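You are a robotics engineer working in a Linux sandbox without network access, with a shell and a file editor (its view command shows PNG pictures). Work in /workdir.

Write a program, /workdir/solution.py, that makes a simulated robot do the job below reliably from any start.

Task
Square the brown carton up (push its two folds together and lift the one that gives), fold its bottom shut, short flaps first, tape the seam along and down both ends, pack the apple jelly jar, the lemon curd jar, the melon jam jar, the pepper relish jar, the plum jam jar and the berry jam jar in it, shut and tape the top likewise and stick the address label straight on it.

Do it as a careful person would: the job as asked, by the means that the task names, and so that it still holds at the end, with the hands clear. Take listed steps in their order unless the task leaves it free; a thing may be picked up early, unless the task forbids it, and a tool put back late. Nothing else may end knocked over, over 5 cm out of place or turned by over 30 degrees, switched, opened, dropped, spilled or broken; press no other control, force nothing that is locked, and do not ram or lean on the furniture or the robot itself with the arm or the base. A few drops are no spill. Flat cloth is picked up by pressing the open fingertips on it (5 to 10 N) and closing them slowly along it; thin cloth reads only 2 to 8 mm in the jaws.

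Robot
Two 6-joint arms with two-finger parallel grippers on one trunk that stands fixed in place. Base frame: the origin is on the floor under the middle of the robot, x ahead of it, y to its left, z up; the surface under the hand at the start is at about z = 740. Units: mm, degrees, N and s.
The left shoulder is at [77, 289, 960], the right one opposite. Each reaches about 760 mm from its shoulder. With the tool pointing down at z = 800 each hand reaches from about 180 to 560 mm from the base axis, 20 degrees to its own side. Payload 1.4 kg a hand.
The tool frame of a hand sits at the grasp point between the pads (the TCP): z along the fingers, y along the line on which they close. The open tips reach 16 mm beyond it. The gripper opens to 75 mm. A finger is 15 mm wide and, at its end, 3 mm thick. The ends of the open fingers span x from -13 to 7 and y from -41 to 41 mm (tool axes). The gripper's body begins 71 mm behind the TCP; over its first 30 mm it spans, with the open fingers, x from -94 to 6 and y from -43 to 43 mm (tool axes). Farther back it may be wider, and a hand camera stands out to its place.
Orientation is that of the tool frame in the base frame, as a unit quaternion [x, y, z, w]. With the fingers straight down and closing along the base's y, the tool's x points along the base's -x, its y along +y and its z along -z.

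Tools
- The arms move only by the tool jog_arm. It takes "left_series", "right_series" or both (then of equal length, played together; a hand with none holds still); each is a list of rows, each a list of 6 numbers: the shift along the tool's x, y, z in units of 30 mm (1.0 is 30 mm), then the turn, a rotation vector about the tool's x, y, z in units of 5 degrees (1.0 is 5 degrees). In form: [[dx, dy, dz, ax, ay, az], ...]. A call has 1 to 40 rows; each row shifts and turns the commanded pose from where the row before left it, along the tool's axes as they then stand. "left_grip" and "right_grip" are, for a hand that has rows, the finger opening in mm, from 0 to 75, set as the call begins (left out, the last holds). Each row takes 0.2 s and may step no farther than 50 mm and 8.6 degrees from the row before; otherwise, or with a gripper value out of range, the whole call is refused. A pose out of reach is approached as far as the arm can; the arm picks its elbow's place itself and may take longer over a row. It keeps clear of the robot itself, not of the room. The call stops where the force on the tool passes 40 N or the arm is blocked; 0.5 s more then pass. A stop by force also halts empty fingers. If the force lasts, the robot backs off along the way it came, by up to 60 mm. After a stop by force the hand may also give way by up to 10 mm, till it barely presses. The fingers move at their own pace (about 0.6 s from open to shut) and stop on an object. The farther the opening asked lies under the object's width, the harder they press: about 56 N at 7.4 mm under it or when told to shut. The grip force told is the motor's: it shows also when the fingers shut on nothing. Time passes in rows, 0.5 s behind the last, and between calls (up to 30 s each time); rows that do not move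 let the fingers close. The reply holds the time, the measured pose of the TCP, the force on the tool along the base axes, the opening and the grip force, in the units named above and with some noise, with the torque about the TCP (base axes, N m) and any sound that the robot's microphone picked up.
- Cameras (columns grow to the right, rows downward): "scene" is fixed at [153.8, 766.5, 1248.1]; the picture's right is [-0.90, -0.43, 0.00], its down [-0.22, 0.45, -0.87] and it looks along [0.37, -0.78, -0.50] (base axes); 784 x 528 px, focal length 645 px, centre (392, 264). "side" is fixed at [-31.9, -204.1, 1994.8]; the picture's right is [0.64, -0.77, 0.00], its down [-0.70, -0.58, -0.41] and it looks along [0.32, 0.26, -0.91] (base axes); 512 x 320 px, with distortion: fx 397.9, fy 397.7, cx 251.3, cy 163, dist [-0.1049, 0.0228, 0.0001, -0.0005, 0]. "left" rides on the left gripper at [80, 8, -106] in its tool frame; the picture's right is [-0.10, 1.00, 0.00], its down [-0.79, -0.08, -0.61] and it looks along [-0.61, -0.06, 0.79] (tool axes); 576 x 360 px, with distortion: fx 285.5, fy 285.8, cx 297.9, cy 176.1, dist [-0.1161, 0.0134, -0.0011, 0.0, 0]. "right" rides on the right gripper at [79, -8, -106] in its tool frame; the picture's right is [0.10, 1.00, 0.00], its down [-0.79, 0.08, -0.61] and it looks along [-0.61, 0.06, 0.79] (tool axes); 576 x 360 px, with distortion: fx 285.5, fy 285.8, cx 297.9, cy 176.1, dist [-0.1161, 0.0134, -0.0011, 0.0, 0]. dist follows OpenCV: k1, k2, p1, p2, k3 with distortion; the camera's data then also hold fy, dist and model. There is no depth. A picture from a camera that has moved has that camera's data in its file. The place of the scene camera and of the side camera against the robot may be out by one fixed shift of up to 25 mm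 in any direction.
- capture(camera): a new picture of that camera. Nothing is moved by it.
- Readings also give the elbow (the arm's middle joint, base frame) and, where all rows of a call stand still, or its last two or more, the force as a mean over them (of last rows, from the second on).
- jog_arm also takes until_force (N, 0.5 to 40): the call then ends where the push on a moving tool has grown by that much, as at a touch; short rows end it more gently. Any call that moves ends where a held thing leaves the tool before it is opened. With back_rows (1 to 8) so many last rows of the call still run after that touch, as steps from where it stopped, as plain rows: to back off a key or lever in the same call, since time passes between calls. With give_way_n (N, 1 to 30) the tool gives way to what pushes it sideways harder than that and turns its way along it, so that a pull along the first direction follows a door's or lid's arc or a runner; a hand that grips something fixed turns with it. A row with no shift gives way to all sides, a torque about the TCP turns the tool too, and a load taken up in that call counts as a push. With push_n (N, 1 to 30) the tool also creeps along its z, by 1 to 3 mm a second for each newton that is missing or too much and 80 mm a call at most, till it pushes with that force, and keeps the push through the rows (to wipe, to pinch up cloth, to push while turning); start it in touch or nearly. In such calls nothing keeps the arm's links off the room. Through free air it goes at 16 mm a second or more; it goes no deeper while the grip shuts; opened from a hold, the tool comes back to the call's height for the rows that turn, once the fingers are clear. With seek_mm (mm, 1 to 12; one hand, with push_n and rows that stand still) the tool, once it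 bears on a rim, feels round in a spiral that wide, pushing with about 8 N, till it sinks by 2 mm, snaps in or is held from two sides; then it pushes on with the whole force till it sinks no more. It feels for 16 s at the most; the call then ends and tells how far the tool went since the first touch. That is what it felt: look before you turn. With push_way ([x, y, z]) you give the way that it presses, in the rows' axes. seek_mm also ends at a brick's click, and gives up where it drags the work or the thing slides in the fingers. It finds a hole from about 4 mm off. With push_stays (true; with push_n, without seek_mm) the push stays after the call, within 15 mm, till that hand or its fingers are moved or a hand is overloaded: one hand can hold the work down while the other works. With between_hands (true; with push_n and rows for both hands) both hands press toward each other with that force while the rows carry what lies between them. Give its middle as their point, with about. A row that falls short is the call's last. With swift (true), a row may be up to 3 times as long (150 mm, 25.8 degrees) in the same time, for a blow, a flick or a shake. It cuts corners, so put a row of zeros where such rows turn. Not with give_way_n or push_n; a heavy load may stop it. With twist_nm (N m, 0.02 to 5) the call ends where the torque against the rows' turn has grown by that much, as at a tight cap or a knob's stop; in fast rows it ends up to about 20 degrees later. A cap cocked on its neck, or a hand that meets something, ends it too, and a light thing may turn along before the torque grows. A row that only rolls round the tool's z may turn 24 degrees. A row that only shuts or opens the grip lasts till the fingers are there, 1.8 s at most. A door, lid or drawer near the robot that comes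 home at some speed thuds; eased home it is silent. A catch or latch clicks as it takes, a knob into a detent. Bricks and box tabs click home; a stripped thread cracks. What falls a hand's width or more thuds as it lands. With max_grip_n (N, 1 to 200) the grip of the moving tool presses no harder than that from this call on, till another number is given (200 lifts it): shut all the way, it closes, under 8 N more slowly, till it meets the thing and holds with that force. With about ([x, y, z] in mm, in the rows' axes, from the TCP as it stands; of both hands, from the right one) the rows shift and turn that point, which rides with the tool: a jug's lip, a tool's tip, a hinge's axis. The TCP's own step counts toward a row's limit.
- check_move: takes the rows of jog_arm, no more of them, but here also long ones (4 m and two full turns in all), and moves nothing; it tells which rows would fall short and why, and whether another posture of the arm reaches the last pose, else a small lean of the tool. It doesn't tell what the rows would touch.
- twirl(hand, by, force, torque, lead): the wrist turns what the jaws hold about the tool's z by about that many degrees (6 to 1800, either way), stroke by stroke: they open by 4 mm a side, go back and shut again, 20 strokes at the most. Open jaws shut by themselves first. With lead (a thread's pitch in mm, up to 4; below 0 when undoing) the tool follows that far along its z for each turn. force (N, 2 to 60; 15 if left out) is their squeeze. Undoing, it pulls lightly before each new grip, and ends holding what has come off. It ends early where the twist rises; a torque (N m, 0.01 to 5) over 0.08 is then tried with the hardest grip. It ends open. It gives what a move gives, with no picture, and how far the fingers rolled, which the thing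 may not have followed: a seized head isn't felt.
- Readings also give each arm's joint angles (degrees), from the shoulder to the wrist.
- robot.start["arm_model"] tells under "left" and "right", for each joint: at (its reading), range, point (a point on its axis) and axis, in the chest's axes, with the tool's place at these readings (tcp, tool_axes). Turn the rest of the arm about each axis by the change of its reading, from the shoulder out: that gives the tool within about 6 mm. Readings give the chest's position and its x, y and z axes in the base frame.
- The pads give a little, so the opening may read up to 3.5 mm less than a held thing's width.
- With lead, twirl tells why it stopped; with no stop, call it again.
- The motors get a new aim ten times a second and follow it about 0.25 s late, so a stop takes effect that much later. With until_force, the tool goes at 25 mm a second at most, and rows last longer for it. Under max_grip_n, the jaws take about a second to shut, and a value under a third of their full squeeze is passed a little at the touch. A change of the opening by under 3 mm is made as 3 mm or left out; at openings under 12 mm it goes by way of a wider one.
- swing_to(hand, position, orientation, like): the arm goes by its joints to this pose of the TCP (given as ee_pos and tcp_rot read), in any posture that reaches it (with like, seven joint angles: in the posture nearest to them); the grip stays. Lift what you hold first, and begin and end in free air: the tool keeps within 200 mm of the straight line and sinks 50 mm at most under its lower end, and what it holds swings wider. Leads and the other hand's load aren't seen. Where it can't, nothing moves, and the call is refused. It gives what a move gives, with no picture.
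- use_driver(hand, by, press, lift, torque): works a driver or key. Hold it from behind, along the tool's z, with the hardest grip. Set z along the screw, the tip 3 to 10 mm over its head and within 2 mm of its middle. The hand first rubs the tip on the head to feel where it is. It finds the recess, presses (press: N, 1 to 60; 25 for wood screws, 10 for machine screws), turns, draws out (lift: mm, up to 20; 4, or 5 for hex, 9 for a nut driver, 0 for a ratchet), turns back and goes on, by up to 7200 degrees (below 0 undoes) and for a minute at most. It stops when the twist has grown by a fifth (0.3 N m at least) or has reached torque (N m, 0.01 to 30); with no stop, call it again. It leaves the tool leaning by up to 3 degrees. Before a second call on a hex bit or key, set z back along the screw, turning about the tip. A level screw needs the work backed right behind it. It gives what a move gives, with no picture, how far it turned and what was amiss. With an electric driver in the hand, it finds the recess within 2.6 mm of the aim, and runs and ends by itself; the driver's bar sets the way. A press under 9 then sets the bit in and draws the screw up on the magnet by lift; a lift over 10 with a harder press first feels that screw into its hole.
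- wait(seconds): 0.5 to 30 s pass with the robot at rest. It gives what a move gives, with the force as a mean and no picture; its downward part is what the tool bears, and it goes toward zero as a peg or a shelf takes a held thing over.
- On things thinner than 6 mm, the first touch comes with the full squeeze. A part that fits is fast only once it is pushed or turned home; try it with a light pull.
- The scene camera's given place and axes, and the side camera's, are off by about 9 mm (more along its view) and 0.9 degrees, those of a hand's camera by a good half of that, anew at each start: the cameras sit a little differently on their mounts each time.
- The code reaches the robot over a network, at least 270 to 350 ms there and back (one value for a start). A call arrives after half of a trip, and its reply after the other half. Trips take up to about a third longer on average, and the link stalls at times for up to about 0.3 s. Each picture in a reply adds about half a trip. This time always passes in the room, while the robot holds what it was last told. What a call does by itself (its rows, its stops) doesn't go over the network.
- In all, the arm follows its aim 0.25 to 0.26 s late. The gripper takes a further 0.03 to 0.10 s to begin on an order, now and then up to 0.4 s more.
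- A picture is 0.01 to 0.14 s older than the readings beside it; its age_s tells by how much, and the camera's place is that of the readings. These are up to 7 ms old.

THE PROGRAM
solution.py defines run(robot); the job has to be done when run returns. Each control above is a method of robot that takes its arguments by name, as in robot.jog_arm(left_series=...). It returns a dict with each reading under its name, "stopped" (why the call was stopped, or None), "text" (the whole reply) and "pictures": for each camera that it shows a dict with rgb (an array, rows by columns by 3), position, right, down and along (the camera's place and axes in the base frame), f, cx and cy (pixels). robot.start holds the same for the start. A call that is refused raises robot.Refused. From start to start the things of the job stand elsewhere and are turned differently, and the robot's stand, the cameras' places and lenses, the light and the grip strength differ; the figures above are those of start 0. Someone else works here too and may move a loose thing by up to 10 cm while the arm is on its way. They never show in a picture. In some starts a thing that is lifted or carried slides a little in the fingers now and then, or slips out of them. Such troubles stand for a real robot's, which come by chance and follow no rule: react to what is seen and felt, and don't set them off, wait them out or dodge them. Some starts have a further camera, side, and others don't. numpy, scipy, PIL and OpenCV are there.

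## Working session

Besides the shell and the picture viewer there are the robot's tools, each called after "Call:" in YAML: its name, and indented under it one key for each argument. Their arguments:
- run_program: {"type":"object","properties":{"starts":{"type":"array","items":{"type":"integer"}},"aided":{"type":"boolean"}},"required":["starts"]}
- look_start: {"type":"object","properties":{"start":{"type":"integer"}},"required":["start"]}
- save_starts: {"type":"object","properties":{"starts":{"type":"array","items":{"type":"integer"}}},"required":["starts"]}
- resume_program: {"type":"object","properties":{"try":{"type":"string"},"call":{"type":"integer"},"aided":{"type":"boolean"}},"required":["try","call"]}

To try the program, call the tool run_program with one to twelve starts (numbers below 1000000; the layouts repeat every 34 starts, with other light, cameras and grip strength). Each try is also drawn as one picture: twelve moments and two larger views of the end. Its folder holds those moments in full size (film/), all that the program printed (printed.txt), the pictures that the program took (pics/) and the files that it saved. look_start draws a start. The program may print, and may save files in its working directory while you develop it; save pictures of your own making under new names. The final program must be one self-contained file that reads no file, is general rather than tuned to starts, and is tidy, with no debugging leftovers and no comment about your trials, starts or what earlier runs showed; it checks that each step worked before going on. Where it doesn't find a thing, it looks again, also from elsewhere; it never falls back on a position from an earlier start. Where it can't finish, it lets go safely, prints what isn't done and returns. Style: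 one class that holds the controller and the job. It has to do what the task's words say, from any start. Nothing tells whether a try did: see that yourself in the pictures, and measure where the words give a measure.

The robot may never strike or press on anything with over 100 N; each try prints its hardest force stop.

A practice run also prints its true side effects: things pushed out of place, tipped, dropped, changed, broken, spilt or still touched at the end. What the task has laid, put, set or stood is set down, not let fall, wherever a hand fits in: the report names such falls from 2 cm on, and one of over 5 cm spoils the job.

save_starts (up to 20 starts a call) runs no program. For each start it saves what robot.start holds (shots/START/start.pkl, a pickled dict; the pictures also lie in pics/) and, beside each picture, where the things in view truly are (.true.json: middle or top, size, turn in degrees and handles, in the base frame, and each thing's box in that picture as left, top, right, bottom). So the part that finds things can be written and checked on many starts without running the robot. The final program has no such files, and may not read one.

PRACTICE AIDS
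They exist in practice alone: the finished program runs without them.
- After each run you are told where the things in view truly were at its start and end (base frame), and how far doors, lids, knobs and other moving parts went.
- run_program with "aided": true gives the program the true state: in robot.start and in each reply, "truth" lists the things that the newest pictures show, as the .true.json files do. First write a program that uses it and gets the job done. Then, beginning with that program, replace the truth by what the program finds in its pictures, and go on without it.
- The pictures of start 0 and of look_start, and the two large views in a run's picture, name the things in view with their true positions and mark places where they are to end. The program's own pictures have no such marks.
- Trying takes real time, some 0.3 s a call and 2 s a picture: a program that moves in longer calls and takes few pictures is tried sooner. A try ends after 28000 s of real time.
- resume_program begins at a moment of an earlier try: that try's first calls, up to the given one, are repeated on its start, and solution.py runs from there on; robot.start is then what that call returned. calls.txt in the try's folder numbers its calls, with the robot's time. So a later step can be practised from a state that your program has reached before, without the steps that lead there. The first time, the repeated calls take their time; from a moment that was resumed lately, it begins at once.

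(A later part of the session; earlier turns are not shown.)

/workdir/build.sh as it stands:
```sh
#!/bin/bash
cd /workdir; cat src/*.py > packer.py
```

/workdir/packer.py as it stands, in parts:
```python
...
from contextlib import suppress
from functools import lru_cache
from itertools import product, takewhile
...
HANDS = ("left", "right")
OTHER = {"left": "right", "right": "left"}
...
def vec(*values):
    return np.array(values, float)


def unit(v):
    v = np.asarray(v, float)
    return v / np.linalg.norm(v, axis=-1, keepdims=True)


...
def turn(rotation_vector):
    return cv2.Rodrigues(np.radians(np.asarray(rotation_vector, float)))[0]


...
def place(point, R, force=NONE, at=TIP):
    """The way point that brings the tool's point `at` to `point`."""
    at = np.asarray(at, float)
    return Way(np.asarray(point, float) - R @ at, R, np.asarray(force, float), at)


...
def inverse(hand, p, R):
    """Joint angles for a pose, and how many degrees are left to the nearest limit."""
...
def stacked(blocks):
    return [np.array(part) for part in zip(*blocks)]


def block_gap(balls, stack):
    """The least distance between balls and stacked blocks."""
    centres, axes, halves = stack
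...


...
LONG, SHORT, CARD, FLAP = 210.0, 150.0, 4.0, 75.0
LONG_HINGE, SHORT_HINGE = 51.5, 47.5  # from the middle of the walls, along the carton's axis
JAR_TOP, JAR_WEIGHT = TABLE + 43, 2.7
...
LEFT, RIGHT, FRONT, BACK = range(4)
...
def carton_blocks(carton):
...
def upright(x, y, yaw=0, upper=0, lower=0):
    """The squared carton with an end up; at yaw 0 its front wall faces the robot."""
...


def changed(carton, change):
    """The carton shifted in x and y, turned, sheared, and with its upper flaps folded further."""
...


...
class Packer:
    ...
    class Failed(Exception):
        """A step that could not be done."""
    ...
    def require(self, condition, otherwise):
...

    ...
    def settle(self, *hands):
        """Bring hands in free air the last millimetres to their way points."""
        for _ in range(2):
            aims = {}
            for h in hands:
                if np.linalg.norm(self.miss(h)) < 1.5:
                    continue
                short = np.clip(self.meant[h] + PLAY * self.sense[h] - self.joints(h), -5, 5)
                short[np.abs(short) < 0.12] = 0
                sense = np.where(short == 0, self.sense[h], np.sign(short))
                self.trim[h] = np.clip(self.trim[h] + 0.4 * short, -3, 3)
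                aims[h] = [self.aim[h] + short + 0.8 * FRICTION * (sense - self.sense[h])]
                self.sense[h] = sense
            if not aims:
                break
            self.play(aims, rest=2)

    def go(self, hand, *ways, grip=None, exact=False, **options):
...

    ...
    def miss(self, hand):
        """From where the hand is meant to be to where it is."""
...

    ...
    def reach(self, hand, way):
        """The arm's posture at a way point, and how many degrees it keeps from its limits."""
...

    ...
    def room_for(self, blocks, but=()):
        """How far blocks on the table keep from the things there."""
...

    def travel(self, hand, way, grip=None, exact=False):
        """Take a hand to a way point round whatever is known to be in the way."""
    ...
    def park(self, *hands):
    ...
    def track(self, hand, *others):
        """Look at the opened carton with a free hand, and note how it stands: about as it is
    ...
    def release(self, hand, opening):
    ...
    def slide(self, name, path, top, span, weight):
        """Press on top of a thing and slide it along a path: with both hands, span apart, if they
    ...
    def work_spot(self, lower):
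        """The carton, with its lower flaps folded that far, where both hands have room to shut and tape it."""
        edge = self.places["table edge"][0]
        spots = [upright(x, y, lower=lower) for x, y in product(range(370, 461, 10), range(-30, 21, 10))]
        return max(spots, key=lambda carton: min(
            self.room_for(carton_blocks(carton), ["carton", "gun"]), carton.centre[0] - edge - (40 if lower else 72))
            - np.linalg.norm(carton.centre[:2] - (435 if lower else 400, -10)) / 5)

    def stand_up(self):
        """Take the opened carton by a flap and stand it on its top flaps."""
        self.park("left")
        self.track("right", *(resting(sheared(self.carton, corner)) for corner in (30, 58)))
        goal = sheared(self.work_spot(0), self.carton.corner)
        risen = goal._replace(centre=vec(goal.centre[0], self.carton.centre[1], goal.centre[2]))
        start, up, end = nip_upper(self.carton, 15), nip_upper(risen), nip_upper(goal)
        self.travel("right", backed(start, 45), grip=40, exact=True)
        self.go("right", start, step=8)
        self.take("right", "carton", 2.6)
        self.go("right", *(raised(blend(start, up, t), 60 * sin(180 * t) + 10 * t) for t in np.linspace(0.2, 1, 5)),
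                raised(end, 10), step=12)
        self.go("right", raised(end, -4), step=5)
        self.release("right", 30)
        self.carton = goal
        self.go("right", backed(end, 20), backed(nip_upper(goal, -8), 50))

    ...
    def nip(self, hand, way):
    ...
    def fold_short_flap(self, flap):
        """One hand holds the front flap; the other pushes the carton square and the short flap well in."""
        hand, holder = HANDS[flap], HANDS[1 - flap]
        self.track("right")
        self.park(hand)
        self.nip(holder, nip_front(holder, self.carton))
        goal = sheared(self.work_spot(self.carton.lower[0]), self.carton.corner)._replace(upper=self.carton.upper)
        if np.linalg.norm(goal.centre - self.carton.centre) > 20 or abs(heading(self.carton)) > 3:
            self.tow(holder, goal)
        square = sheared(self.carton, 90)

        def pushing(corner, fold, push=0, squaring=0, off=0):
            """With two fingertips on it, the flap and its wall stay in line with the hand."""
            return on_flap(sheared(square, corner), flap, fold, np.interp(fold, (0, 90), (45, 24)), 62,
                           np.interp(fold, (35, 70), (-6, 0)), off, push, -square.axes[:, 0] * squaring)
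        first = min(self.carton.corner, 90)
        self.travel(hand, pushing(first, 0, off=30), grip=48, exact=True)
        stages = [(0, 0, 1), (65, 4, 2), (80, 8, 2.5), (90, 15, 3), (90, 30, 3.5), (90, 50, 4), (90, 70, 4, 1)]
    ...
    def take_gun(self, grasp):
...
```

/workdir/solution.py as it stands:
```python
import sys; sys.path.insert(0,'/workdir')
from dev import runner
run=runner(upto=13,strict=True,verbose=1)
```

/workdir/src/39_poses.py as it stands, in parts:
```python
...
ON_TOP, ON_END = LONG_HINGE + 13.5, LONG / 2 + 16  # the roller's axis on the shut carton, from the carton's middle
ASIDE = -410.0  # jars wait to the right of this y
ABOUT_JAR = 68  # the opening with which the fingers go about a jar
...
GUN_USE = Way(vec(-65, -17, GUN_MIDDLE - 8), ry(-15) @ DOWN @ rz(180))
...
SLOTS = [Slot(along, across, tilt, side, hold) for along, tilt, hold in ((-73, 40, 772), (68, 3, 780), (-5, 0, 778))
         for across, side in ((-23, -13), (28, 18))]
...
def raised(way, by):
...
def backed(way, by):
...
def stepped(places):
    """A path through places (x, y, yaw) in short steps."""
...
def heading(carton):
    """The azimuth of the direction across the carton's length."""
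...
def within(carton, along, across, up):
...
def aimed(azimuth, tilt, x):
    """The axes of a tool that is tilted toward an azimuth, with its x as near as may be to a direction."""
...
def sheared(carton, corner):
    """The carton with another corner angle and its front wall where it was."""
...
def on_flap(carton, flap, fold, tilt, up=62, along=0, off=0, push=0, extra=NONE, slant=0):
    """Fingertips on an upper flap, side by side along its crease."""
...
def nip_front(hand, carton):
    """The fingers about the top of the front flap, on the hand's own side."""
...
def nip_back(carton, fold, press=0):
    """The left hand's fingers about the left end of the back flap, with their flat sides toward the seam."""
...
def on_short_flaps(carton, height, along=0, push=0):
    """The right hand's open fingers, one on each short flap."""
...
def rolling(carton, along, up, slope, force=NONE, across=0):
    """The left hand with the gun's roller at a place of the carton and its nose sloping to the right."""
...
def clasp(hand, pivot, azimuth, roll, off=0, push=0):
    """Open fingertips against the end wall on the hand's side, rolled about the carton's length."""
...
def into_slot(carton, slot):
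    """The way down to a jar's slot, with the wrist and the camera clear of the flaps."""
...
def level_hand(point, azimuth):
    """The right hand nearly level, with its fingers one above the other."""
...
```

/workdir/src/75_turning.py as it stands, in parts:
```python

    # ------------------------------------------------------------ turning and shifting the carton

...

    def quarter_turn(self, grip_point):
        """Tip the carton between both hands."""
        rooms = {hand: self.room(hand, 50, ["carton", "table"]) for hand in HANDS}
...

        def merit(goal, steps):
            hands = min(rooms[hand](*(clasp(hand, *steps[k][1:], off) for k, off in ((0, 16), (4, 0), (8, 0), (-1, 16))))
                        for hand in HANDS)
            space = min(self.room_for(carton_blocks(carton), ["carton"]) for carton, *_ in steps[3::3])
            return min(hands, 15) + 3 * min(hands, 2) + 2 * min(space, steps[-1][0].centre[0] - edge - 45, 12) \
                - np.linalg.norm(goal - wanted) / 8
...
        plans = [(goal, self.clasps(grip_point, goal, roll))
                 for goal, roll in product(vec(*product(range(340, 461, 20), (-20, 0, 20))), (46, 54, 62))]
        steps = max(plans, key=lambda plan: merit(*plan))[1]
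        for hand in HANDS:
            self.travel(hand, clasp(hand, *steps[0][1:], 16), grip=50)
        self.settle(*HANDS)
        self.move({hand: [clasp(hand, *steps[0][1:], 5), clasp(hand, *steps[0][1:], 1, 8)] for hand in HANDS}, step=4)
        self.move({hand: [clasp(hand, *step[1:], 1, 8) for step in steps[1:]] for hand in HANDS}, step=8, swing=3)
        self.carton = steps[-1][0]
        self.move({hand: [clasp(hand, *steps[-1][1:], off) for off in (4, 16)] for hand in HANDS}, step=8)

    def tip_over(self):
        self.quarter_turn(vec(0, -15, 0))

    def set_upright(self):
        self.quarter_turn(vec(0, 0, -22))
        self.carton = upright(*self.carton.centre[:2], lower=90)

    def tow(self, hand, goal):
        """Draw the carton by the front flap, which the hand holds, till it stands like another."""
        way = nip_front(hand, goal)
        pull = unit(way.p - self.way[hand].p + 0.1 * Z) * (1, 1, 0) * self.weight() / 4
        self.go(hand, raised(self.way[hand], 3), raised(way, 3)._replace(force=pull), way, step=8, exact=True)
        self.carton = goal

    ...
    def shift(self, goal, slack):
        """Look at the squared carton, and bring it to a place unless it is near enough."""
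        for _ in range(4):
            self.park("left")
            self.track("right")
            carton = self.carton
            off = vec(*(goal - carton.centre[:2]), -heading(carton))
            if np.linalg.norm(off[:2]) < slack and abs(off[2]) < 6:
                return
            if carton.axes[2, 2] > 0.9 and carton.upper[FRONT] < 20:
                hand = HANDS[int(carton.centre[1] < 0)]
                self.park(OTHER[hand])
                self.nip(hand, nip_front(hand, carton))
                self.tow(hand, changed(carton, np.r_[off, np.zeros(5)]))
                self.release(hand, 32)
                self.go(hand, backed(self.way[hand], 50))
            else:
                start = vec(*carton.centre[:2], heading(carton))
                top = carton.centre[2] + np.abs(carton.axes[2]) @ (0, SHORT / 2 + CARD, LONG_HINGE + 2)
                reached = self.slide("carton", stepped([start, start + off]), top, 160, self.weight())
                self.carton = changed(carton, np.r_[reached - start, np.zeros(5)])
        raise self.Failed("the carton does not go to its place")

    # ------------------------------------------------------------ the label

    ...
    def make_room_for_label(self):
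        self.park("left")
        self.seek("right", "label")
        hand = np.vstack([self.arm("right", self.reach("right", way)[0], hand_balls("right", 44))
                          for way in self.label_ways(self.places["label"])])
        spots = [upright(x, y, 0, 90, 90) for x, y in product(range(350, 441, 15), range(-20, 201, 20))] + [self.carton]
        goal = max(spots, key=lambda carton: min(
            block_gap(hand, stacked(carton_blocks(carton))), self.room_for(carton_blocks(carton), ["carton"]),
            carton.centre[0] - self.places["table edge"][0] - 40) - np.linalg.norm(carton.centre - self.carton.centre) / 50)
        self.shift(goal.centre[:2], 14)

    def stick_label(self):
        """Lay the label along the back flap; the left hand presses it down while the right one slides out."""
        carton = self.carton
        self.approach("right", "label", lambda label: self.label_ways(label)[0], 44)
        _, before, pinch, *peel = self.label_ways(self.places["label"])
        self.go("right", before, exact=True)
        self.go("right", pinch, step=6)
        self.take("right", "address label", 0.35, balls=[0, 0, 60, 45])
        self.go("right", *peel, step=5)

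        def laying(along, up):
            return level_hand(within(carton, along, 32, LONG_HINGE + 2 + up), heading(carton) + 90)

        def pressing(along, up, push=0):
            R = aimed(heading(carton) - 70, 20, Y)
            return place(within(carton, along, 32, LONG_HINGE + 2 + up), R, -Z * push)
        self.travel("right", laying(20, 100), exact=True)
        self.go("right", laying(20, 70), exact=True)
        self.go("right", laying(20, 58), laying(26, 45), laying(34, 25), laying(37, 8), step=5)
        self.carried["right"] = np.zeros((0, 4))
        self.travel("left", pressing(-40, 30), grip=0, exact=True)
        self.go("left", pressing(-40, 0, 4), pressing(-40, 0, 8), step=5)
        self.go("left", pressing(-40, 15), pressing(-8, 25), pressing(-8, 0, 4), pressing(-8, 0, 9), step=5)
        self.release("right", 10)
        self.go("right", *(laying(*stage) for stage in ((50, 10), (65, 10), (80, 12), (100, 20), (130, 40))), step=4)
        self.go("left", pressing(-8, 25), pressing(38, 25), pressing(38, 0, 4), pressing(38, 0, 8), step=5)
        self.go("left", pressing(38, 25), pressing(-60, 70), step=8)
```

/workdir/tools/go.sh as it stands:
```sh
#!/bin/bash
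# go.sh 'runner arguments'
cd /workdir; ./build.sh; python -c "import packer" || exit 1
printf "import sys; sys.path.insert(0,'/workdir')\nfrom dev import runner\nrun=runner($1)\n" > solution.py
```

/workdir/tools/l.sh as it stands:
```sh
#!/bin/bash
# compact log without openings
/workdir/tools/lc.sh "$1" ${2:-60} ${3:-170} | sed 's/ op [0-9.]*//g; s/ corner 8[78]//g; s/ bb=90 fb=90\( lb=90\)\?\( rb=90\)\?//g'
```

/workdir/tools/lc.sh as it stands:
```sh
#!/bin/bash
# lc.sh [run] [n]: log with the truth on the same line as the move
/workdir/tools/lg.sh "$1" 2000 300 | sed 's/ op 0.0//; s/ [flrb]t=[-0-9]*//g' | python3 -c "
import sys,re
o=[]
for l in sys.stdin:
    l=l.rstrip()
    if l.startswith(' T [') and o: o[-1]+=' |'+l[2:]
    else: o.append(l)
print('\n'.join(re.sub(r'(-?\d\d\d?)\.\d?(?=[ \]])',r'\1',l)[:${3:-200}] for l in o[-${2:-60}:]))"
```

View /workdir/runs/109_start0/film.png

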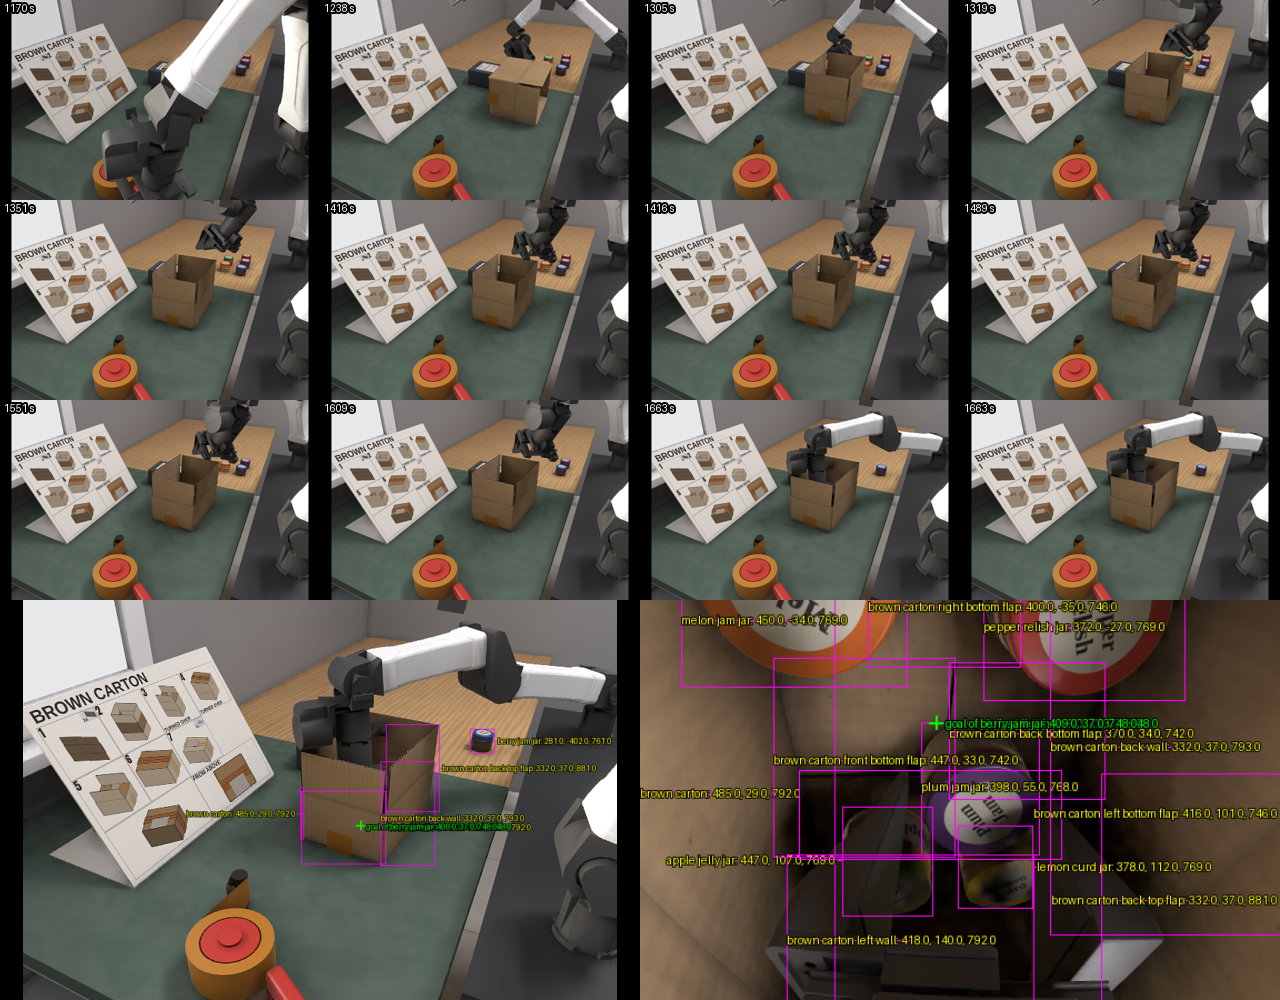

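```bash
cd /workdir; grep -n "work_spot\|self.shift(" src/*; sed -n '/def park/,/def inspect/p' src/50*; sed -n 1,45p src/65*; cat src/38*
```

```text
src/60_jars.py:135:            self.shift(self.work_spot(90).centre[:2], 40)
src/65_opening.py:83:    def work_spot(self, lower):
src/65_opening.py:95:        goal = sheared(self.work_spot(0), self.carton.corner)
src/70_shutting.py:15:        goal = sheared(self.work_spot(self.carton.lower[0]), self.carton.corner)._replace(upper=self.carton.upper)
src/75_turning.py:19:        wanted, edge = self.work_spot(0).centre[:2], self.places["table edge"][0]
src/75_turning.py:27:        self.shift(vec(np.clip(self.carton.centre[0], wanted[0] - 30, wanted[0] + 40), 0), 30)
src/75_turning.py:96:        self.shift(goal.centre[:2], 14)
    def park(self, *hands):
        for hand in hands:
            self.travel(hand, self.parking[hand])

    def choose_parking(self, scene):
        """Places for idle hands from which they hide little of the table from the scene camera."""
        spots = vec(*product(range(300, 601, 50), range(-200, 301, 50), (760, 860)))
        for hand in HANDS:
            ways = [Way(shoulder(hand) + rz(azimuth * SIDE[hand]) @ vec(out, 0, up), lean(azimuth * SIDE[hand], tilt))
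                    for azimuth in (10, 30, 50, 75) for out, up, tilt in ((260, 30, 0), (300, 110, 25), (320, 220, 55))]
            seen = [visible(scene._replace(arms=self.arm(hand, self.reach(hand, way)[0], self.balls(hand))), spots).mean()
                    for way in ways]
            self.parking[hand] = ways[np.argmax(seen + np.linspace(0.05, 0, len(ways)))]

    def tour(self, hand, target, count):
        """Pictures of a target from postures that differ as much as may be."""
        ways, postures = zip(*self.viewpoints(hand, target, (290, 360, 440)))
        postures = np.array(postures) * (1.5, 1.5, 1.5, 1, 1, 0.5)
        chosen = [np.linalg.norm(postures - postures.mean(0), axis=1).argmin()]
        while len(chosen) < count:
            chosen.append(np.linalg.norm(postures[:, None] - postures[chosen], axis=2).min(1).argmax())
        views, last = [], chosen[0]
        while chosen:
            last = chosen.pop(np.linalg.norm(postures[chosen] - postures[last], axis=1).argmin())
            self.travel(hand, ways[last], grip=75)
            self.rest(hand)
            views += self.look(hand)
        self.park(hand)
        return views

    def inspect(self, hand, target, distance=330, rank=0):

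    # ------------------------------------------------------------ opening the carton

    def flat_room(self, flat, more=0):
        """How far the flat carton, made that much longer, keeps from other things and from tipping off the table."""
        blocks = [standing(flat, flat[2], (2 * (LONG_HINGE + FLAP), LONG + SHORT + more, 13))]
        return min(self.room_for(blocks, ["flat"]), flat[0] - self.places["table edge"][0] - 60)

    def turning_spot(self):
        """A near place of the flat carton where it can be turned any way."""
        spots = [vec(x, y, 0) for x, y in product(range(380, 481, 20), range(-80, 221, 20))]
        return max(spots, key=lambda spot: min(self.flat_room(spot + (0, 0, yaw)) for yaw in (-55, -35, 35, 55)) - spot[0] / 20)

    def opening_spot(self):
        """Where both hands have room to open the flat carton and to stand it up."""
        rooms = {hand: self.room(hand, AT_FOLD[hand][2], ["flat", "table"]) for hand in HANDS}

        def room(flat):
            lying = opened(flat)
            steps = [{hand: at_fold(hand, flat, -12, 0) for hand in HANDS}, *(opening_ways(flat, corner) for corner in (23, 60, 94))]
            return min(self.flat_room(flat, 20), self.room_for(carton_blocks(lying), ["flat"]),
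                       rooms["right"](nip_upper(lying, 15), backed(nip_upper(lying, 15), 45)),
                       *(rooms[hand](*(ways[hand] for ways in steps)) for hand in HANDS))
        spots = [vec(x, y, 0) for x, y in product(range(460, 511, 10), range(-40, 241, 20))]
        return max(spots, key=lambda flat: min(room(flat), 20) - np.linalg.norm(flat - (490, 90, 0)) / 20)

    def flat_path(self, goal):
        """Places through which the flat carton may slide to a goal: straight, or by way of a turn elsewhere."""
        start = self.places["flat"] * (1, 1, 0) + Z * wrap(self.places["flat"][2])
        spot = self.turning_spot()
        paths = [[start, goal], [start, spot + Z * start[2], goal], [start, spot + Z * start[2], spot, goal],
                 [start, vec(spot[0], *start[1:]), spot + Z * start[2], spot, goal], [start, start - 40 * Y, spot, goal]]
        return min(map(stepped, paths), key=lambda path: sum((CLEAR - self.flat_room(flat)) ** 2 + 10 for flat in path))

    def slide_flat(self, goal):
        for attempt in range(9):
            self.park("right")
            self.seek("left", "flat")
            off = self.places["flat"] - goal
            if np.linalg.norm(off[:2]) < 10 + attempt and abs(wrap(off[2])) < 3 + attempt / 2:
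                return
            self.places["flat"] = self.slide("flat", self.flat_path(goal), TABLE + 13, 210, self.weight())
        raise self.Failed("the flat carton does not go to its place")

    def square_up(self):


# A kind of thing at x = y = yaw = 0: what is looked for in pictures, the tone inside that, and the
# blocks that the arms keep clear of.
Kind = namedtuple("Kind", "shape tone solid")

JAR_HUES = {"apple jelly": 112, "lemon curd": 48, "melon jam": 21, "pepper relish": 1, "plum jam": 277, "berry jam": 225}
JAR = Kind(circle(Z * JAR_TOP, 16), pale_tone, drum(Z * (TABLE + JAR_TOP) / 2, 24.5, (JAR_TOP - TABLE) / 2))
GUN_MIDDLE = TABLE + 29
HANDLE = Block(vec(-92, -17, GUN_MIDDLE), np.eye(3), vec(59, 11, 20))
HUB = vec(33, 8, TABLE + 54.5)
KINDS = {
    **dict.fromkeys(JAR_HUES, JAR),
    "flat": Kind(FLAT_OUTLINE, lit_card_tone, (standing((0, 0), 0, (253, 363, 13)),)),
    "gun": Kind(joined(block_shape([HANDLE], 10), circle(HUB, 36)._replace(blocks=drum(HUB, 36, 0.05, 12))), red_tone,
                (HANDLE, standing((33, 8), 0, (105, 105, 58)), standing((112, -28), -42, (100, 50, 58)))),
    "label": Kind(rectangle(Z * LABEL_HEIGHT, LABEL_SIZE), white_tone,
                  (standing((26, 0), 0, (120, 120, 75)), Block(Z * LABEL_HEIGHT, np.eye(3), vec(57, 38, 1)))),
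    "leaflet": Kind(line(vec(0, -210, TABLE), vec(0, 210, TABLE)), green_tone,
                    (Block(vec(68, 0, TABLE + 133), ry(27), vec(6, 220, 155)), standing((120, 0), 0, (200, 440, 30)))),
    "table edge": Kind(line(vec(0, 420, TABLE), vec(0, -180, TABLE)), green_tone, ()),
    "clutter": Kind(None, None, (standing((500, 100), 0, (660, 1200, 95)), standing((800, 100), 0, (320, 1200, 290)))),
}
```

```bash
cd /workdir; python - <<'E'
import sys; sys.path.insert(0,'tools'); from sub import *
cut('65','    def work_spot(self, lower):','    def stand_up(self):','')
sub('65','goal = sheared(self.work_spot(0), self.carton.corner)','goal = sheared(self.best_place(upright(400, -10), self.shutting_ease), self.carton.corner)')
sub('60','self.shift(self.work_spot(90).centre[:2], 40)','self.shift(self.packing_ease)')
cut('70','        goal = sheared(self.work_spot(','        square = sheared','''        if goal := self.better_place(self.shutting_ease):
            self.tow(holder, goal)
''')
sub('70','''        self.park("left")
        self.track("right")
        front, back''','''        self.shift(self.shutting_ease, 2)
        front, back''',
'''        self.track("right")
        carton = self.carton
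        self.travel("right", on_front_edge''','''        if self.holding:
            self.track("right")
        else:
            self.shift(self.shutting_ease, 2)
            self.take_gun(GUN_USE)
        carton = self.carton
        self.travel("right", on_front_edge''')
cut('75','    def tow(self','    # ------------------------------------------------------------ the label','')
cut('75','        spots = [upright(x, y, 0, 90, 90)','\n    def stick_label','''        self.shift(lambda carton: min(block_gap(hand, stacked(carton_blocks(carton))), self.ease(carton, label_needs)))
''')
sub('75','turning and shifting the carton','turning the carton over',
'def quarter_turn(self, grip_point):','def quarter_turn(self, grip_point, wanted):',
'"""Tip the carton between both hands."""','"""Tip the carton between both hands, and put it down near a place."""',
'        wanted, edge = self.work_spot(0).centre[:2], self.places["table edge"][0]\n','        edge = self.places["table edge"][0]\n',
'        self.shift(vec(np.clip(self.carton.centre[0], wanted[0] - 30, wanted[0] + 40), 0), 30)\n',
'''        self.shift(lambda carton: 2 * max(self.ease(carton, lambda carton: [
            (hand, clasp(hand, within(carton, *grip_point), heading(carton), roll, off)) for hand in HANDS for off in (0, 16)])
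            for roll in ROLLS), 6)
''','(-20, 0, 20))), (46, 54, 62))]','(-20, 0, 20))), ROLLS)]',
'self.quarter_turn(vec(0, -15, 0))','self.quarter_turn(vec(0, -15, 0), (410, 0))',
'self.quarter_turn(vec(0, 0, -22))','self.quarter_turn(vec(0, 0, -22), self.best_place(upright(410, -20, lower=90), self.packing_ease).centre[:2])')
open('src/62_placing.py','w').write('''
    # ------------------------------------------------------------ the carton's place

    def ease(self, carton, needs):
        """How well the hands reach the way points that are needed with the carton in that place."""
        return 1.5 * min(self.reach(hand, way)[1] for hand, way in needs(sheared(carton, 90)))

    def shutting_ease(self, carton):
        return self.ease(carton, shutting_needs)

    def packing_ease(self, carton):
        return self.ease(carton, packing_needs)

    def worth(self, carton, ease):
        """How good a place is for the carton, by its footing, its room, the hands' ease and its turn."""
        footing = carton.centre[0] - self.places["table edge"][0] - (40 if carton.lower[0] else 72)
        room = self.room_for(carton_blocks(carton), ["carton"])
        return min(footing, room, ease(carton), 18) - 4 * max(abs(heading(carton)) - 3, 0)

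    def best_place(self, carton, ease):
        start = vec(*carton.centre[:2], heading(carton))
        places = [changed(carton, np.r_[at - start, np.zeros(5)])
                  for at in vec(*product(range(355, 466, 10), range(-70, 201, 15), (-1.5, 1)))]
        return max(places, key=lambda other: self.worth(other, ease) - np.linalg.norm(other.centre - carton.centre) / 15)

    def better_place(self, ease, enough=9):
        """Where the carton ought to go, or None if it stands well enough."""
        worth = self.worth(self.carton, ease)
        if worth > enough:
            return None
        best = self.best_place(self.carton, ease)
        return best if self.worth(best, ease) > worth + 6 else None

    def weight(self):
        return 1.5 + JAR_WEIGHT * len(self.packed)

    def tow(self, hand, goal):
        """Draw the carton by the front flap, which the hand holds, till it stands like another."""
        way = nip_front(hand, goal)
        pull = unit(way.p - self.way[hand].p + 0.1 * Z) * (1, 1, 0) * self.weight() / 4
        self.go(hand, raised(self.way[hand], 3), raised(way, 3)._replace(force=pull), way, step=8, exact=True)
        self.carton = goal

    def shift(self, ease, enough=9):
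        """Look at the squared carton, and bring it to a better place unless it stands well enough."""
        for attempt in range(4):
            self.park("left")
            self.track("right")
            carton, goal = self.carton, self.better_place(ease, enough - 2 * attempt)
            if not goal:
                return
            if carton.axes[2, 2] > 0.9 and carton.upper[FRONT] < 20:
                hand = HANDS[int(carton.centre[1] < 0)]
                self.park(OTHER[hand])
                self.nip(hand, nip_front(hand, carton))
                self.tow(hand, goal)
                self.release(hand, 32)
                self.go(hand, backed(self.way[hand], 50))
            else:
                start, end = (vec(*c.centre[:2], heading(c)) for c in (carton, goal))
                top = carton.centre[2] + np.abs(carton.axes[2]) @ (0, SHORT / 2 + CARD, LONG_HINGE + 2)
                reached = self.slide("carton", stepped([start, end]), top, 160, self.weight())
                self.carton = changed(carton, np.r_[reached - start, np.zeros(5)])
        raise self.Failed("the carton does not go to its place")
''')
sub('39','ASIDE = -410.0','ROLLS = (46, 54, 62)  # how far the hands may be rolled as they clasp the carton to tip it\nASIDE = -410.0')
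open('src/39_poses.py','a').write('''

def shutting_needs(carton):
    """The hands' way points that are hardest to reach in shutting and taping a carton."""
    return [("left", backed(nip_back(carton, 75), 45)), ("left", nip_back(carton, 40)), ("left", on_flap(carton, LEFT, 0, 45, off=30)),
            ("left", rolling(carton, -ON_END, -5, 50)), ("left", rolling(carton, 140, 84, 20)),
            ("right", on_short_flaps(carton, 70, 15)), ("right", on_flap(carton, RIGHT, 124, 24))]


def packing_needs(carton):
    return [("right", way) for slot in SLOTS[::2] for way in into_slot(carton, slot)[::2]]


def label_needs(carton):
    return [("right", laying(carton, 20, 100)), ("right", laying(carton, 130, 40)), ("left", on_label(carton, 38, 25))]
''')
sub('39','def shutting_needs','''def laying(carton, along, up):
    """The right hand with the label over the back flap."""
    return level_hand(within(carton, along, 32, LONG_HINGE + 2 + up), heading(carton) + 90)


def on_label(carton, along, up, push=0):
    """The left hand's shut fingers on the label."""
    return place(within(carton, along, 32, LONG_HINGE + 2 + up), aimed(heading(carton) - 70, 20, Y), -Z * push)


def shutting_needs''')
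cut('75','\n        def laying(along, up):','        self.travel("right", laying(20, 100)','        lay, press = partial(laying, carton), partial(on_label, carton)\n')
s=open('src/75_turning.py').read().replace('laying(20','lay(20').replace('laying(2','lay(2').replace('laying(3','lay(3').replace('laying(*','lay(*').replace('pressing(','press(')
open('src/75_turning.py','w').write(s)
sub('10','from functools import lru_cache','from functools import lru_cache, partial')
E
./build.sh; cat > tmp/ws3.py <<'E'
from tp import *
def E(c,needs): return min(inverse(h,w.p,w.R)[1] for h,w in needs(c))
for name,needs,low in (('shut0',shutting_needs,0),('shut90',shutting_needs,90),('pack',packing_needs,90),('label',label_needs,90)):
    print(name,'y=',*range(-70,111,20))
    for x in range(360,471,20): print(x,*[f'{E(upright(x,y,-1.5,0,low),needs):4.0f}' for y in range(-70,111,20)])
E
cd tmp; python ws3.py
```

```text
shut0 y= -70 -50 -30 -10 10 30 50 70 90 110
360    8   11   14   15   15   13   10    6    1  -11
380    9   12   15   17   15   12    8    4   -5  -17
400    9   13   16   16   13   10    6   -0  -12  -26
420    7   13   16   14   12    8    2   -9  -22  -36
440    3   11   15   12    9    4   -7  -20  -33  -46
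460   -7    7   13    9    5   -7  -18  -31  -44  -57
shut90 y= -70 -50 -30 -10 10 30 50 70 90 110
360   -6   -5   -4   -2    1    4    5    7    8    6
380   -1   -1    0    3    6    7    9   11    9    6
400    3    4    5    7   10   11   13   12    9    7
420    7    8    9   11   13   15   16   13   10    1
440   11   12   13   15   17   19   16   11    4  -13
460   12   14   17   18   20   16   12    5  -10  -24
pack y= -70 -50 -30 -10 10 30 50 70 90 110
360   18   18   17   15   14   11    7   -3  -20  -36
380   16   16   14   13   10    7    1  -17  -33  -48
400   14   13   11    9    6    0  -16  -30  -45  -61
420   11    9    7    4   -2  -16  -30  -44  -58  -73
440    7    5    1   -9  -17  -30  -44  -58  -72  -86
460    2   -3  -10  -20  -32  -45  -58  -72  -86 -100
label y= -70 -50 -30 -10 10 30 50 70 90 110
360   16   20   23   26   29   31   33   34   35   35
380   12   16   20   23   26   29   31   33   33   32
400    6   12   16   20   23   26   28   30   30   29
420   -9    6   12   16   19   22   25   27   26   25
440  -23  -10    5   11   15   18   21   23   22   21
460  -37  -24  -12    3    9   13   17   19   17   16
```

```bash
cd /workdir; python - <<'E'
import sys; sys.path.insert(0,'tools'); from sub import *
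sub('40','''                if np.linalg.norm(self.miss(h)) < 1.5:
                    continue
''','''                off = np.linalg.norm(self.miss(h))
                self.require(off < 28, f"the {h} hand is held up")
                if off < 1.5:
                    continue
''')
E
tools/go.sh "upto=18,strict=True,verbose=2,since=740,split=False"
```

```text
(no output)
```

Call:
resume_program:
  try: "108_start0"
  call: 595
  aided: true

```text
start 0: the program ran to its end; ended at 2106 s after 360 calls; force stops 0; side effects: melon jam jar was let fall 3 cm into its place; picture: runs/110_start0/film.png
truly, at the start (base frame, mm): brown carton middle [380.0, 230.0, 742.0], turned -90.0 degrees; apple jelly jar middle [265.0, -85.0, 761.0], turned -99.0 degrees; brown carton inside top [335.0, 230.0, 818.0], turned -90.0 degrees; lemon curd jar middle [234.0, -181.0, 761.0], turned -174.0 degrees; melon jam jar middle [347.0, -85.0, 761.0], turned -81.0 degrees; pepper relish jar middle [356.0, -225.0, 761.0], turned -9.0 degrees; plum jam jar middle [450.0, -66.0, 761.0], turned -143.0 degrees; berry jam jar middle [552.0, 11.0, 761.0], turned 52.0 degrees; address label middle [550.0, -160.0, 815.0], turned -90.0 degrees; brown carton back bottom flap middle [291.0, 80.0, 751.0], turned to 0.0 degrees (shut 90.0, open 0.0); brown carton back wall middle [380.0, 80.0, 751.0], turned to 178.0 degrees (shut 90.0, open 0.0); brown carton right bottom flap middle [295.0, 50.0, 744.0], turned to -0.0 degrees (shut 90.0, open 0.0); brown carton right wall middle [380.0, 50.0, 744.0], turned to 2.0 degrees (shut 90.0, open 0.0); brown carton front bottom flap middle [291.0, 230.0, 742.0], turned to 0.0 degrees (shut 90.0, open 0.0); brown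 carton back top flap middle [469.0, 80.0, 751.0], turned to 0.0 degrees (shut 90.0, open 0.0); brown carton left bottom flap middle [295.0, 260.0, 748.0], turned to 0.0 degrees (shut 90.0, open 0.0)
truly, at the end (base frame, mm): brown carton middle [494.0, 21.0, 792.0], turned -92.0 degrees; apple jelly jar middle [452.0, 96.0, 769.0], turned -12.0 degrees; brown carton inside top [417.0, 23.0, 748.0], turned -92.0 degrees; lemon curd jar middle [381.0, 92.0, 769.0], turned -146.0 degrees; melon jam jar middle [465.0, -44.0, 769.0], turned -33.0 degrees; pepper relish jar middle [385.0, -34.0, 773.0], turned 90.0 degrees; plum jam jar middle [381.0, 24.0, 765.0], turned -55.0 degrees; berry jam jar middle [452.0, 24.0, 765.0], turned -99.0 degrees; address label middle [550.0, -160.0, 815.0], turned -90.0 degrees; red tape gun middle [408.0, 432.0, 769.0], turned -31.0 degrees; brown carton left wall middle [420.0, 126.0, 792.0], turned to 87.4 degrees (shut 90.0, open 0.0); brown carton right wall middle [414.0, -87.0, 792.0], turned to 87.4 degrees (shut 90.0, open 0.0); brown carton right top flap middle [414.0, -49.0, 839.0], turned to 89.9 degrees (shut 90.0, open 0.0); brown carton left top flap middle [421.0, 88.0, 839.0], turned to 89.9 degrees (shut 90.0, open 0.0); brown carton left bottom flap middle [421.0, 88.0, 745.0], turned to 89.7 degrees (shut 90.0, open 0.0); label feeder middle [576.0, -160.0, 777.0], turned -90.0 degrees
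truly, parts that move: brown carton back bottom flap turns from 90 (shut) to 0 (open) degrees: 0 at the start, 0 to 90 on the way, 90 at the end; brown carton back wall turns from 90 (shut) to 0 (open) degrees: 178 at the start, 92.6 to 178 on the way, 92.6 at the end; brown carton right bottom flap turns from 90 (shut) to 0 (open) degrees: -0 at the start, -0 to 89.7 on the way, 89.7 at the end; brown carton right wall turns from 90 (shut) to 0 (open) degrees: 2 at the start, 2 to 87.4 on the way, 87.4 at the end; brown carton front bottom flap turns from 90 (shut) to 0 (open) degrees: 0 at the start, 0 to 90 on the way, 90 at the end; brown carton back top flap turns from 90 (shut) to 0 (open) degrees: 0 at the start, -0.7 to 90.3 on the way, 90.2 at the end; brown carton left bottom flap turns from 90 (shut) to 0 (open) degrees: 0 at the start, 0 to 89.7 on the way, 89.7 at the end; brown carton left wall turns from 90 (shut) to 0 (open) degrees: 87.4 at the start, 87.4 to 87.4 on the way, 87.4 at the end
```

```bash
cd /workdir; tools/l.sh "" 300 | grep -v "carton 36\| E [0-9]" | tail -120
```

```text
MARK 14 call 777 t 1754.0
== 14 fold the top's left flap
 T track [416 20 792 ] yaw -2.8
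 783 nip:1776 r [334 -78 935] miss [0.1 -3.2 -3.3]
 784 nip:1776 r [335 -76 937] miss [0.8 -1.8 -1.3]
 785 nip:1776 r [333 -73 937] miss [-1.2 1.2 -1.3]
 786 nip:1777 r [334 -50 902] miss [-1.8 0.1 1.6]
 787 take:1472 r [334 -49 902] miss [-0.9 0.8 1.6]
 787 take right carton's flap 2.6 miss [-0.9 0.8 1.6]
 788 short_flap:1795 l [416 163 899] miss [0.2 1.7 -3.5] | [416 20 792 ] yaw -2.9
 790 short_flap:1795 l [413 162 900] miss [-3.6 0.2 -2.7] | [416 20 792 ] yaw -2.9
 792 short_flap:1795 l [416 161 900] miss [0.3 -1. -2.3] | [416 20 792 ] yaw -2.9
 794 short_flap:1797 l [415 68 869] miss [-2.5 1.1 -1.1] | [416 21 792 ] yaw -2.9 lb=90
 796 short_flap:1799 l [416 64 836] miss [-1.2 4.2 -3. ] | [416 21 791] yaw -2.9 lb=90
 798 short_flap:1802 l [414 70 810] miss [-3.5 3.6 -3.6] | [416 21 792] yaw -2.7 fb=90 lb=90
 800 short_flap:1804 l [416 137 910] miss [0.9 -0.8 -2. ] | [416 20 792 ] yaw -2.9
 802 release:1479 r [333 -50 900] miss [-1.9 -0.1 -0.3]
 803 short_flap:1806 r [333 -80 943] miss [-0.9 -2.7 0.6]
 T end [416 21 792] yaw -2.9 lb=90
MARK 15 call 805 t 1811.7
== 15 fold the top's long flaps
 T track [416 20 792 ] yaw -2.9
 811 hold_short_flaps:1815 l [435 131 890 ] miss [-1.1 0.1 3.7]
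 812 hold_short_flaps:1815 l [435 130 887] miss [-1.1 -0.7 1. ]
 813 hold_short_flaps:1815 l [436 129 884] miss [-0.1 -1.3 -2.1]
 814 hold_short_flaps:1816 l [430 101 846] miss [-5.6 2.9 -3.7] | [416 21 792] yaw -2.9 fb=90 lb=90
 816 hold_short_flaps:1817 r [390 4.5 927] miss [-1.4 -0.1 4.4]
 817 hold_short_flaps:1818 r [390 6.8 896 ] miss [-0.9 -0.8 3. ]
 818 hold_short_flaps:1818 r [391 7.8 894] miss [-0.4 0.2 1.8]
 819 hold_short_flaps:1818 r [392 9.1 892] miss [0.8 1.5 -0.2]
 820 hold_short_flaps:1819 r [388 19 845] miss [-3.4 -2.7 -0.1] | [416 21 792] yaw -2.9 bb=90 lb=90
 822 hold_short_flaps:1821 l [437 167 895] miss [0.9 -0.3 0.6]
 823 nip:1776 l [491 145 910] miss [-0.4 -2.6 -5.3]
 824 nip:1776 l [491 148 914] miss [-0.7 0.5 -0.9]
 825 nip:1777 l [491 106 890] miss [-1.6 -1.7 -4.4]
 826 take:1472 l [492 106 890] miss [-0.3 -1.7 -3.9]
 826 take left carton's flap 2.6 miss [-0.3 -1.7 -3.9]
 827 long_flaps:1846 l [446 110 858] miss [-3.4 0.4 0.2] | [413 21 792 ] yaw -1.5 bb=90
 829 front_flap:1829 r [392 5.7 946] miss [0.6 -1.9 -1.1] | [414 21 792] yaw -1.3 fb=90 lb=90
 831 front_flap:1830 r [309 55 909] miss [-1.2 1.5 2.6] | [413 21 792] yaw -1.4 fb=90 lb=90
 833 front_flap:1830 r [308 52 905] miss [-1.9 -1.2 -1.2] | [413 21 792] yaw -1.4 fb=90 lb=90
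 835 front_flap:1830 r [308 53 906 ] miss [-1.6 -1.2 -1. ] | [413 21 792] yaw -1.3 fb=90 lb=90
 837 front_flap:1832 r [398 52 852] miss [-4.8 2.2 1.1] l [445 110 857] miss [-4.2 0.1 -0.4] | [413 21 791] yaw -1.3 lb=90
 839 front_flap:1834 r [353 52 909] miss [-2. -0. -5.1] | [413 21 791] yaw -1.4 lb=90
 841 long_flaps:1851 r [397 -63 911] miss [0.8 -0.6 -2. ] | [414 21 791] yaw -1.4 lb=90
 843 long_flaps:1851 r [396 -62 910] miss [0.1 -0.2 -2.9] | [414 21 791] yaw -1.4 lb=90
 845 long_flaps:1851 r [396 -62 910] miss [-0.3 0.2 -2.8] | [414 21 791] yaw -1.4 lb=90
 847 long_flaps:1852 r [417 -62 865] miss [6.8 1. 3.7] | [414 21 791] yaw -1.4 lb=90
 849 long_flaps:1853 l [445 110 856] miss [-3.9 0.3 -1.5] | [414 21 791] yaw -1.4 lb=90
 851 release:1479 l [444 110 857] miss [-4.9 -0.2 -0.5]
 852 long_flaps:1855 l [424 154 864] miss [-4.3 -1.3 0.3]
 853 long_flaps:1856 r [419 -60 853] miss [5.4 2.5 6.8] | [414 21 791] yaw -1.4 rb=90
 T end [414 21 791] yaw -1.4 rb=90
MARK 16 call 856 t 1922.8
== 16 tack the top
 857 approach:1435 l [340 461 820] miss [1.3 1.6 1.1]
 858 approach:1435 l [339 461 818] miss [0.7 1.2 -1. ]
 859 approach:1435 l [337 459 818] miss [-1.5 -0.8 -1.5]
 860 locate gun 24 True [401 438 -30 ] moved [-0.8 -5. -0.4] err [6.4 -1.2 0.8]
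 861 take_gun:1865 l [337 456 746 ] miss [-0.4 1.1 1.2]
 862 take_gun:1865 l [337 456 745] miss [-1. 0.7 0.5]
 863 take:1472 l [337 456 744] miss [-0.7 0.6 -0.4]
 863 take left gun 21 miss [-1.7 0. -1.3]
 864 take_gun:1868 l [340 458 765] miss [2.9 2.5 0.8] | [413 20 791] yaw -1.3 rb=90
 866 tack:1925 l [427 238 906] miss [1.2 -3.3 3.1] | [413 20 791] yaw -1.3 rb=90
 868 tack:1926 l [413 37 877] miss [-4.7 -4.1 -4.3] | [413 20 791] yaw -1.3 rb=90
 870 tack:1926 l [415 39 878] miss [-2.4 -2.5 -3. ] | [413 20 791] yaw -1.3 rb=90
 872 tack:1926 l [420 39 886 ] miss [2.2 -2.1 4.5] | [413 20 791] yaw -1.3 rb=90
 874 roll_on_top:1907 l [410 45 855] miss [-7.4 4.4 -3.4] | [413 20 791] yaw -1.3 rb=90
 876 roll_on_top:1907 l [413 43 854] miss [-4.4 1.9 -0.2] | [413 20 791] yaw -1.3 rb=90
 877 feel {'left': 3.7}
 !! 878 ['heard: rip, rip, rip']
 878 roll_on_top:1909 l [416 107 854] miss [-4.6 -1.9 -0.3] | [413 20 791] yaw -1.3 rb=90
 880 roll_on_top:1910 l [418 114 856] miss [-2.3 0.7 -0.4] | [413 20 791] yaw -1.3 rb=90
 !! 882 ['heard: snap']
 882 tack:1928 l [432 261 887] miss [5.4 0.3 4.3] | [413 20 791] yaw -1.3 rb=90
 884 tack:1929 r [411 -62 916] miss [-2.4 1.4 -0.9] | [413 20 791] yaw -1.3 rb=90
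 T end [413 20 791] yaw -1.3 rb=90
MARK 17 call 887 t 1981.2
== 17 tape the top | [413 21 791] yaw -1.4 | [413 21 791] yaw -1.4
 T track [413 21 791] yaw -1.4
 894 tape:1940 r [354 -12 872] miss [-0.8 2.3 -0. ] | [413 21 791] yaw -1.4
 896 tape:1940 r [354 -14 872] miss [-0.4 0.6 0.3] | [413 21 791] yaw -1.4
 898 tape:1941 r [353 -18 848] miss [-1.2 -3.6 0.8] | [413 21 792] yaw -1.3 bb=90
 900 tape:1941 r [353 -18 848] miss [-1.2 -3.7 -0. ] | [413 21 792] yaw -1.3 bb=90
 901 feel {'right': -0.7}
 902 tape:1944 r [353 -16 849] miss [-1. -2.2 1. ] | [413 21 792] yaw -1.3 bb=90
 904 tape:1945 l [408 -117 800] miss [-1.1 -3.7 5.1] | [413 21 792 ] yaw -1.3 bb=90
 906 tape:1945 l [410 -116 798] miss [0.6 -2.1 2.7] | [413 21 792 ] yaw -1.3 bb=90
 908 tape:1945 l [409 -115 796] miss [0.3 -1.4 1.2] | [413 21 792 ] yaw -1.3 bb=90
 910 roll_on_end:1917 l [407 -101 793 ] miss [-2.1 -2.6 -2.5] r [354 -17 849] miss [-0.6 -2.6 1.1] | [413 21 792 ] yaw -1.3 bb=90
 !! 912 ['heard: rip']
 912 roll_on_end:1917 l [407 -101 792] miss [-2.8 -2.7 -2.8] r [354 -18 848] miss [-0.1 -3.7 0.6] | [413 21 792 ] yaw -1.3 bb=90
 !! 914 ['heard: snap, rip, rip']
 914 roll_on_end:1917 l [408 -101 828] miss [-1.1 -2.2 -6.6] r [354 -18 848] miss [-0.1 -3.7 0.7] | [413 21 792 ] yaw -1.3 bb=90
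 916 roll_on_end:1917 l [410 -100 830] miss [0.5 -1.5 -4.6] r [353 -17 849] miss [-1.1 -2.5 0.9] | [413 21 792 ] yaw -1.3 bb=90
 918 tape:1948 l [409 -80 864 ] miss [-1.1 -2.7 -3.5] | [413 21 792 ] yaw -1.3 bb=90
 920 roll_on_top:1907 l [408 -77 859] miss [-2.1 -2.8 1.1] | [413 21 792 ] yaw -1.3 bb=90
 922 roll_on_top:1907 l [408 -78 859] miss [-2.4 -3.1 0.1] | [413 21 792 ] yaw -1.3 bb=90
 923 feel {'left': -1.2}
 !! 924 ['heard: rip, rip, rip, rip, rip, rip']
 924 roll_on_top:1909 l [411 102 861] miss [-2.8 -7.1 1.6] | [413 21 792 ] yaw -1.3 bb=90
 926 roll_on_top:1910 l [415 112 860 ] miss [0.7 -1. -1.6] | [413 21 792 ] yaw -1.3 bb=90
 928 tape:1950 l [416 159 831] miss [0.6 5.1 0.3] | [413 21 792 ] yaw -1.3 bb=90
 930 roll_on_end:1917 l [410 141 830] miss [-4.8 -1.1 1. ] r [353 -17 849 ] miss [-1.1 -2.4 0.8] | [413 21 792 ] yaw -1.3 bb=90
 932 roll_on_end:1917 l [411 141 831] miss [-4.3 -1.7 2.2] r [353 -17 848] miss [-1.4 -2.8 0.1] | [413 21 792 ] yaw -1.3 bb=90
 !! 934 ['heard: snap, rip, snap, rip']
 934 roll_on_end:1917 l [409 141 792] miss [-5.5 -1.9 4.2] r [353 -17 848] miss [-1.4 -2.8 0.1] | [413 21 792 ] yaw -1.3 bb=90
 936 roll_on_end:1917 l [415 144 792] miss [-0.4 1.3 4. ] r [353 -16 849 ] miss [-1.1 -2.2 0.8] | [413 21 792 ] yaw -1.3 bb=90
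 !! 938 ['heard: snap']
 938 tape:1952 l [426 286 906 ] miss [7.8 5. 2.5] | [413 21 792 ] yaw -1.3 bb=90
 940 tape:1953 r [355 -16 909] miss [0.7 -1.5 2.4] | [413 21 791] yaw -1.4 | [414 21 791] yaw -1.4
 944 put_gun:1872 l [333 459 763] miss [-4.1 3.6 -1.5] | [414 21 791] yaw -1.4 lb=90
 946 put_gun:1872 l [337 456 763] miss [-1. 0.7 -0.8] | [414 21 791] yaw -1.4 lb=90
 948 set_down:1483 l [338 457 753] miss [0.9 1.6 0.9] | [414 21 791] yaw -1.4 lb=90
 950 set_down:1485 l [338 453 745] miss [0.6 -2.3 2.7] | [414 21 791] yaw -1.4 lb=90
 952 release:1479 l [338 454 745] miss [0.4 -1.8 3. ]
 953 put_gun:1875 l [344 458 824 ] miss [6.6 2.8 4.2]
 T end [414 21 791] yaw -1.4 lb=90
MARK 18 call 955 t 2106.3
```

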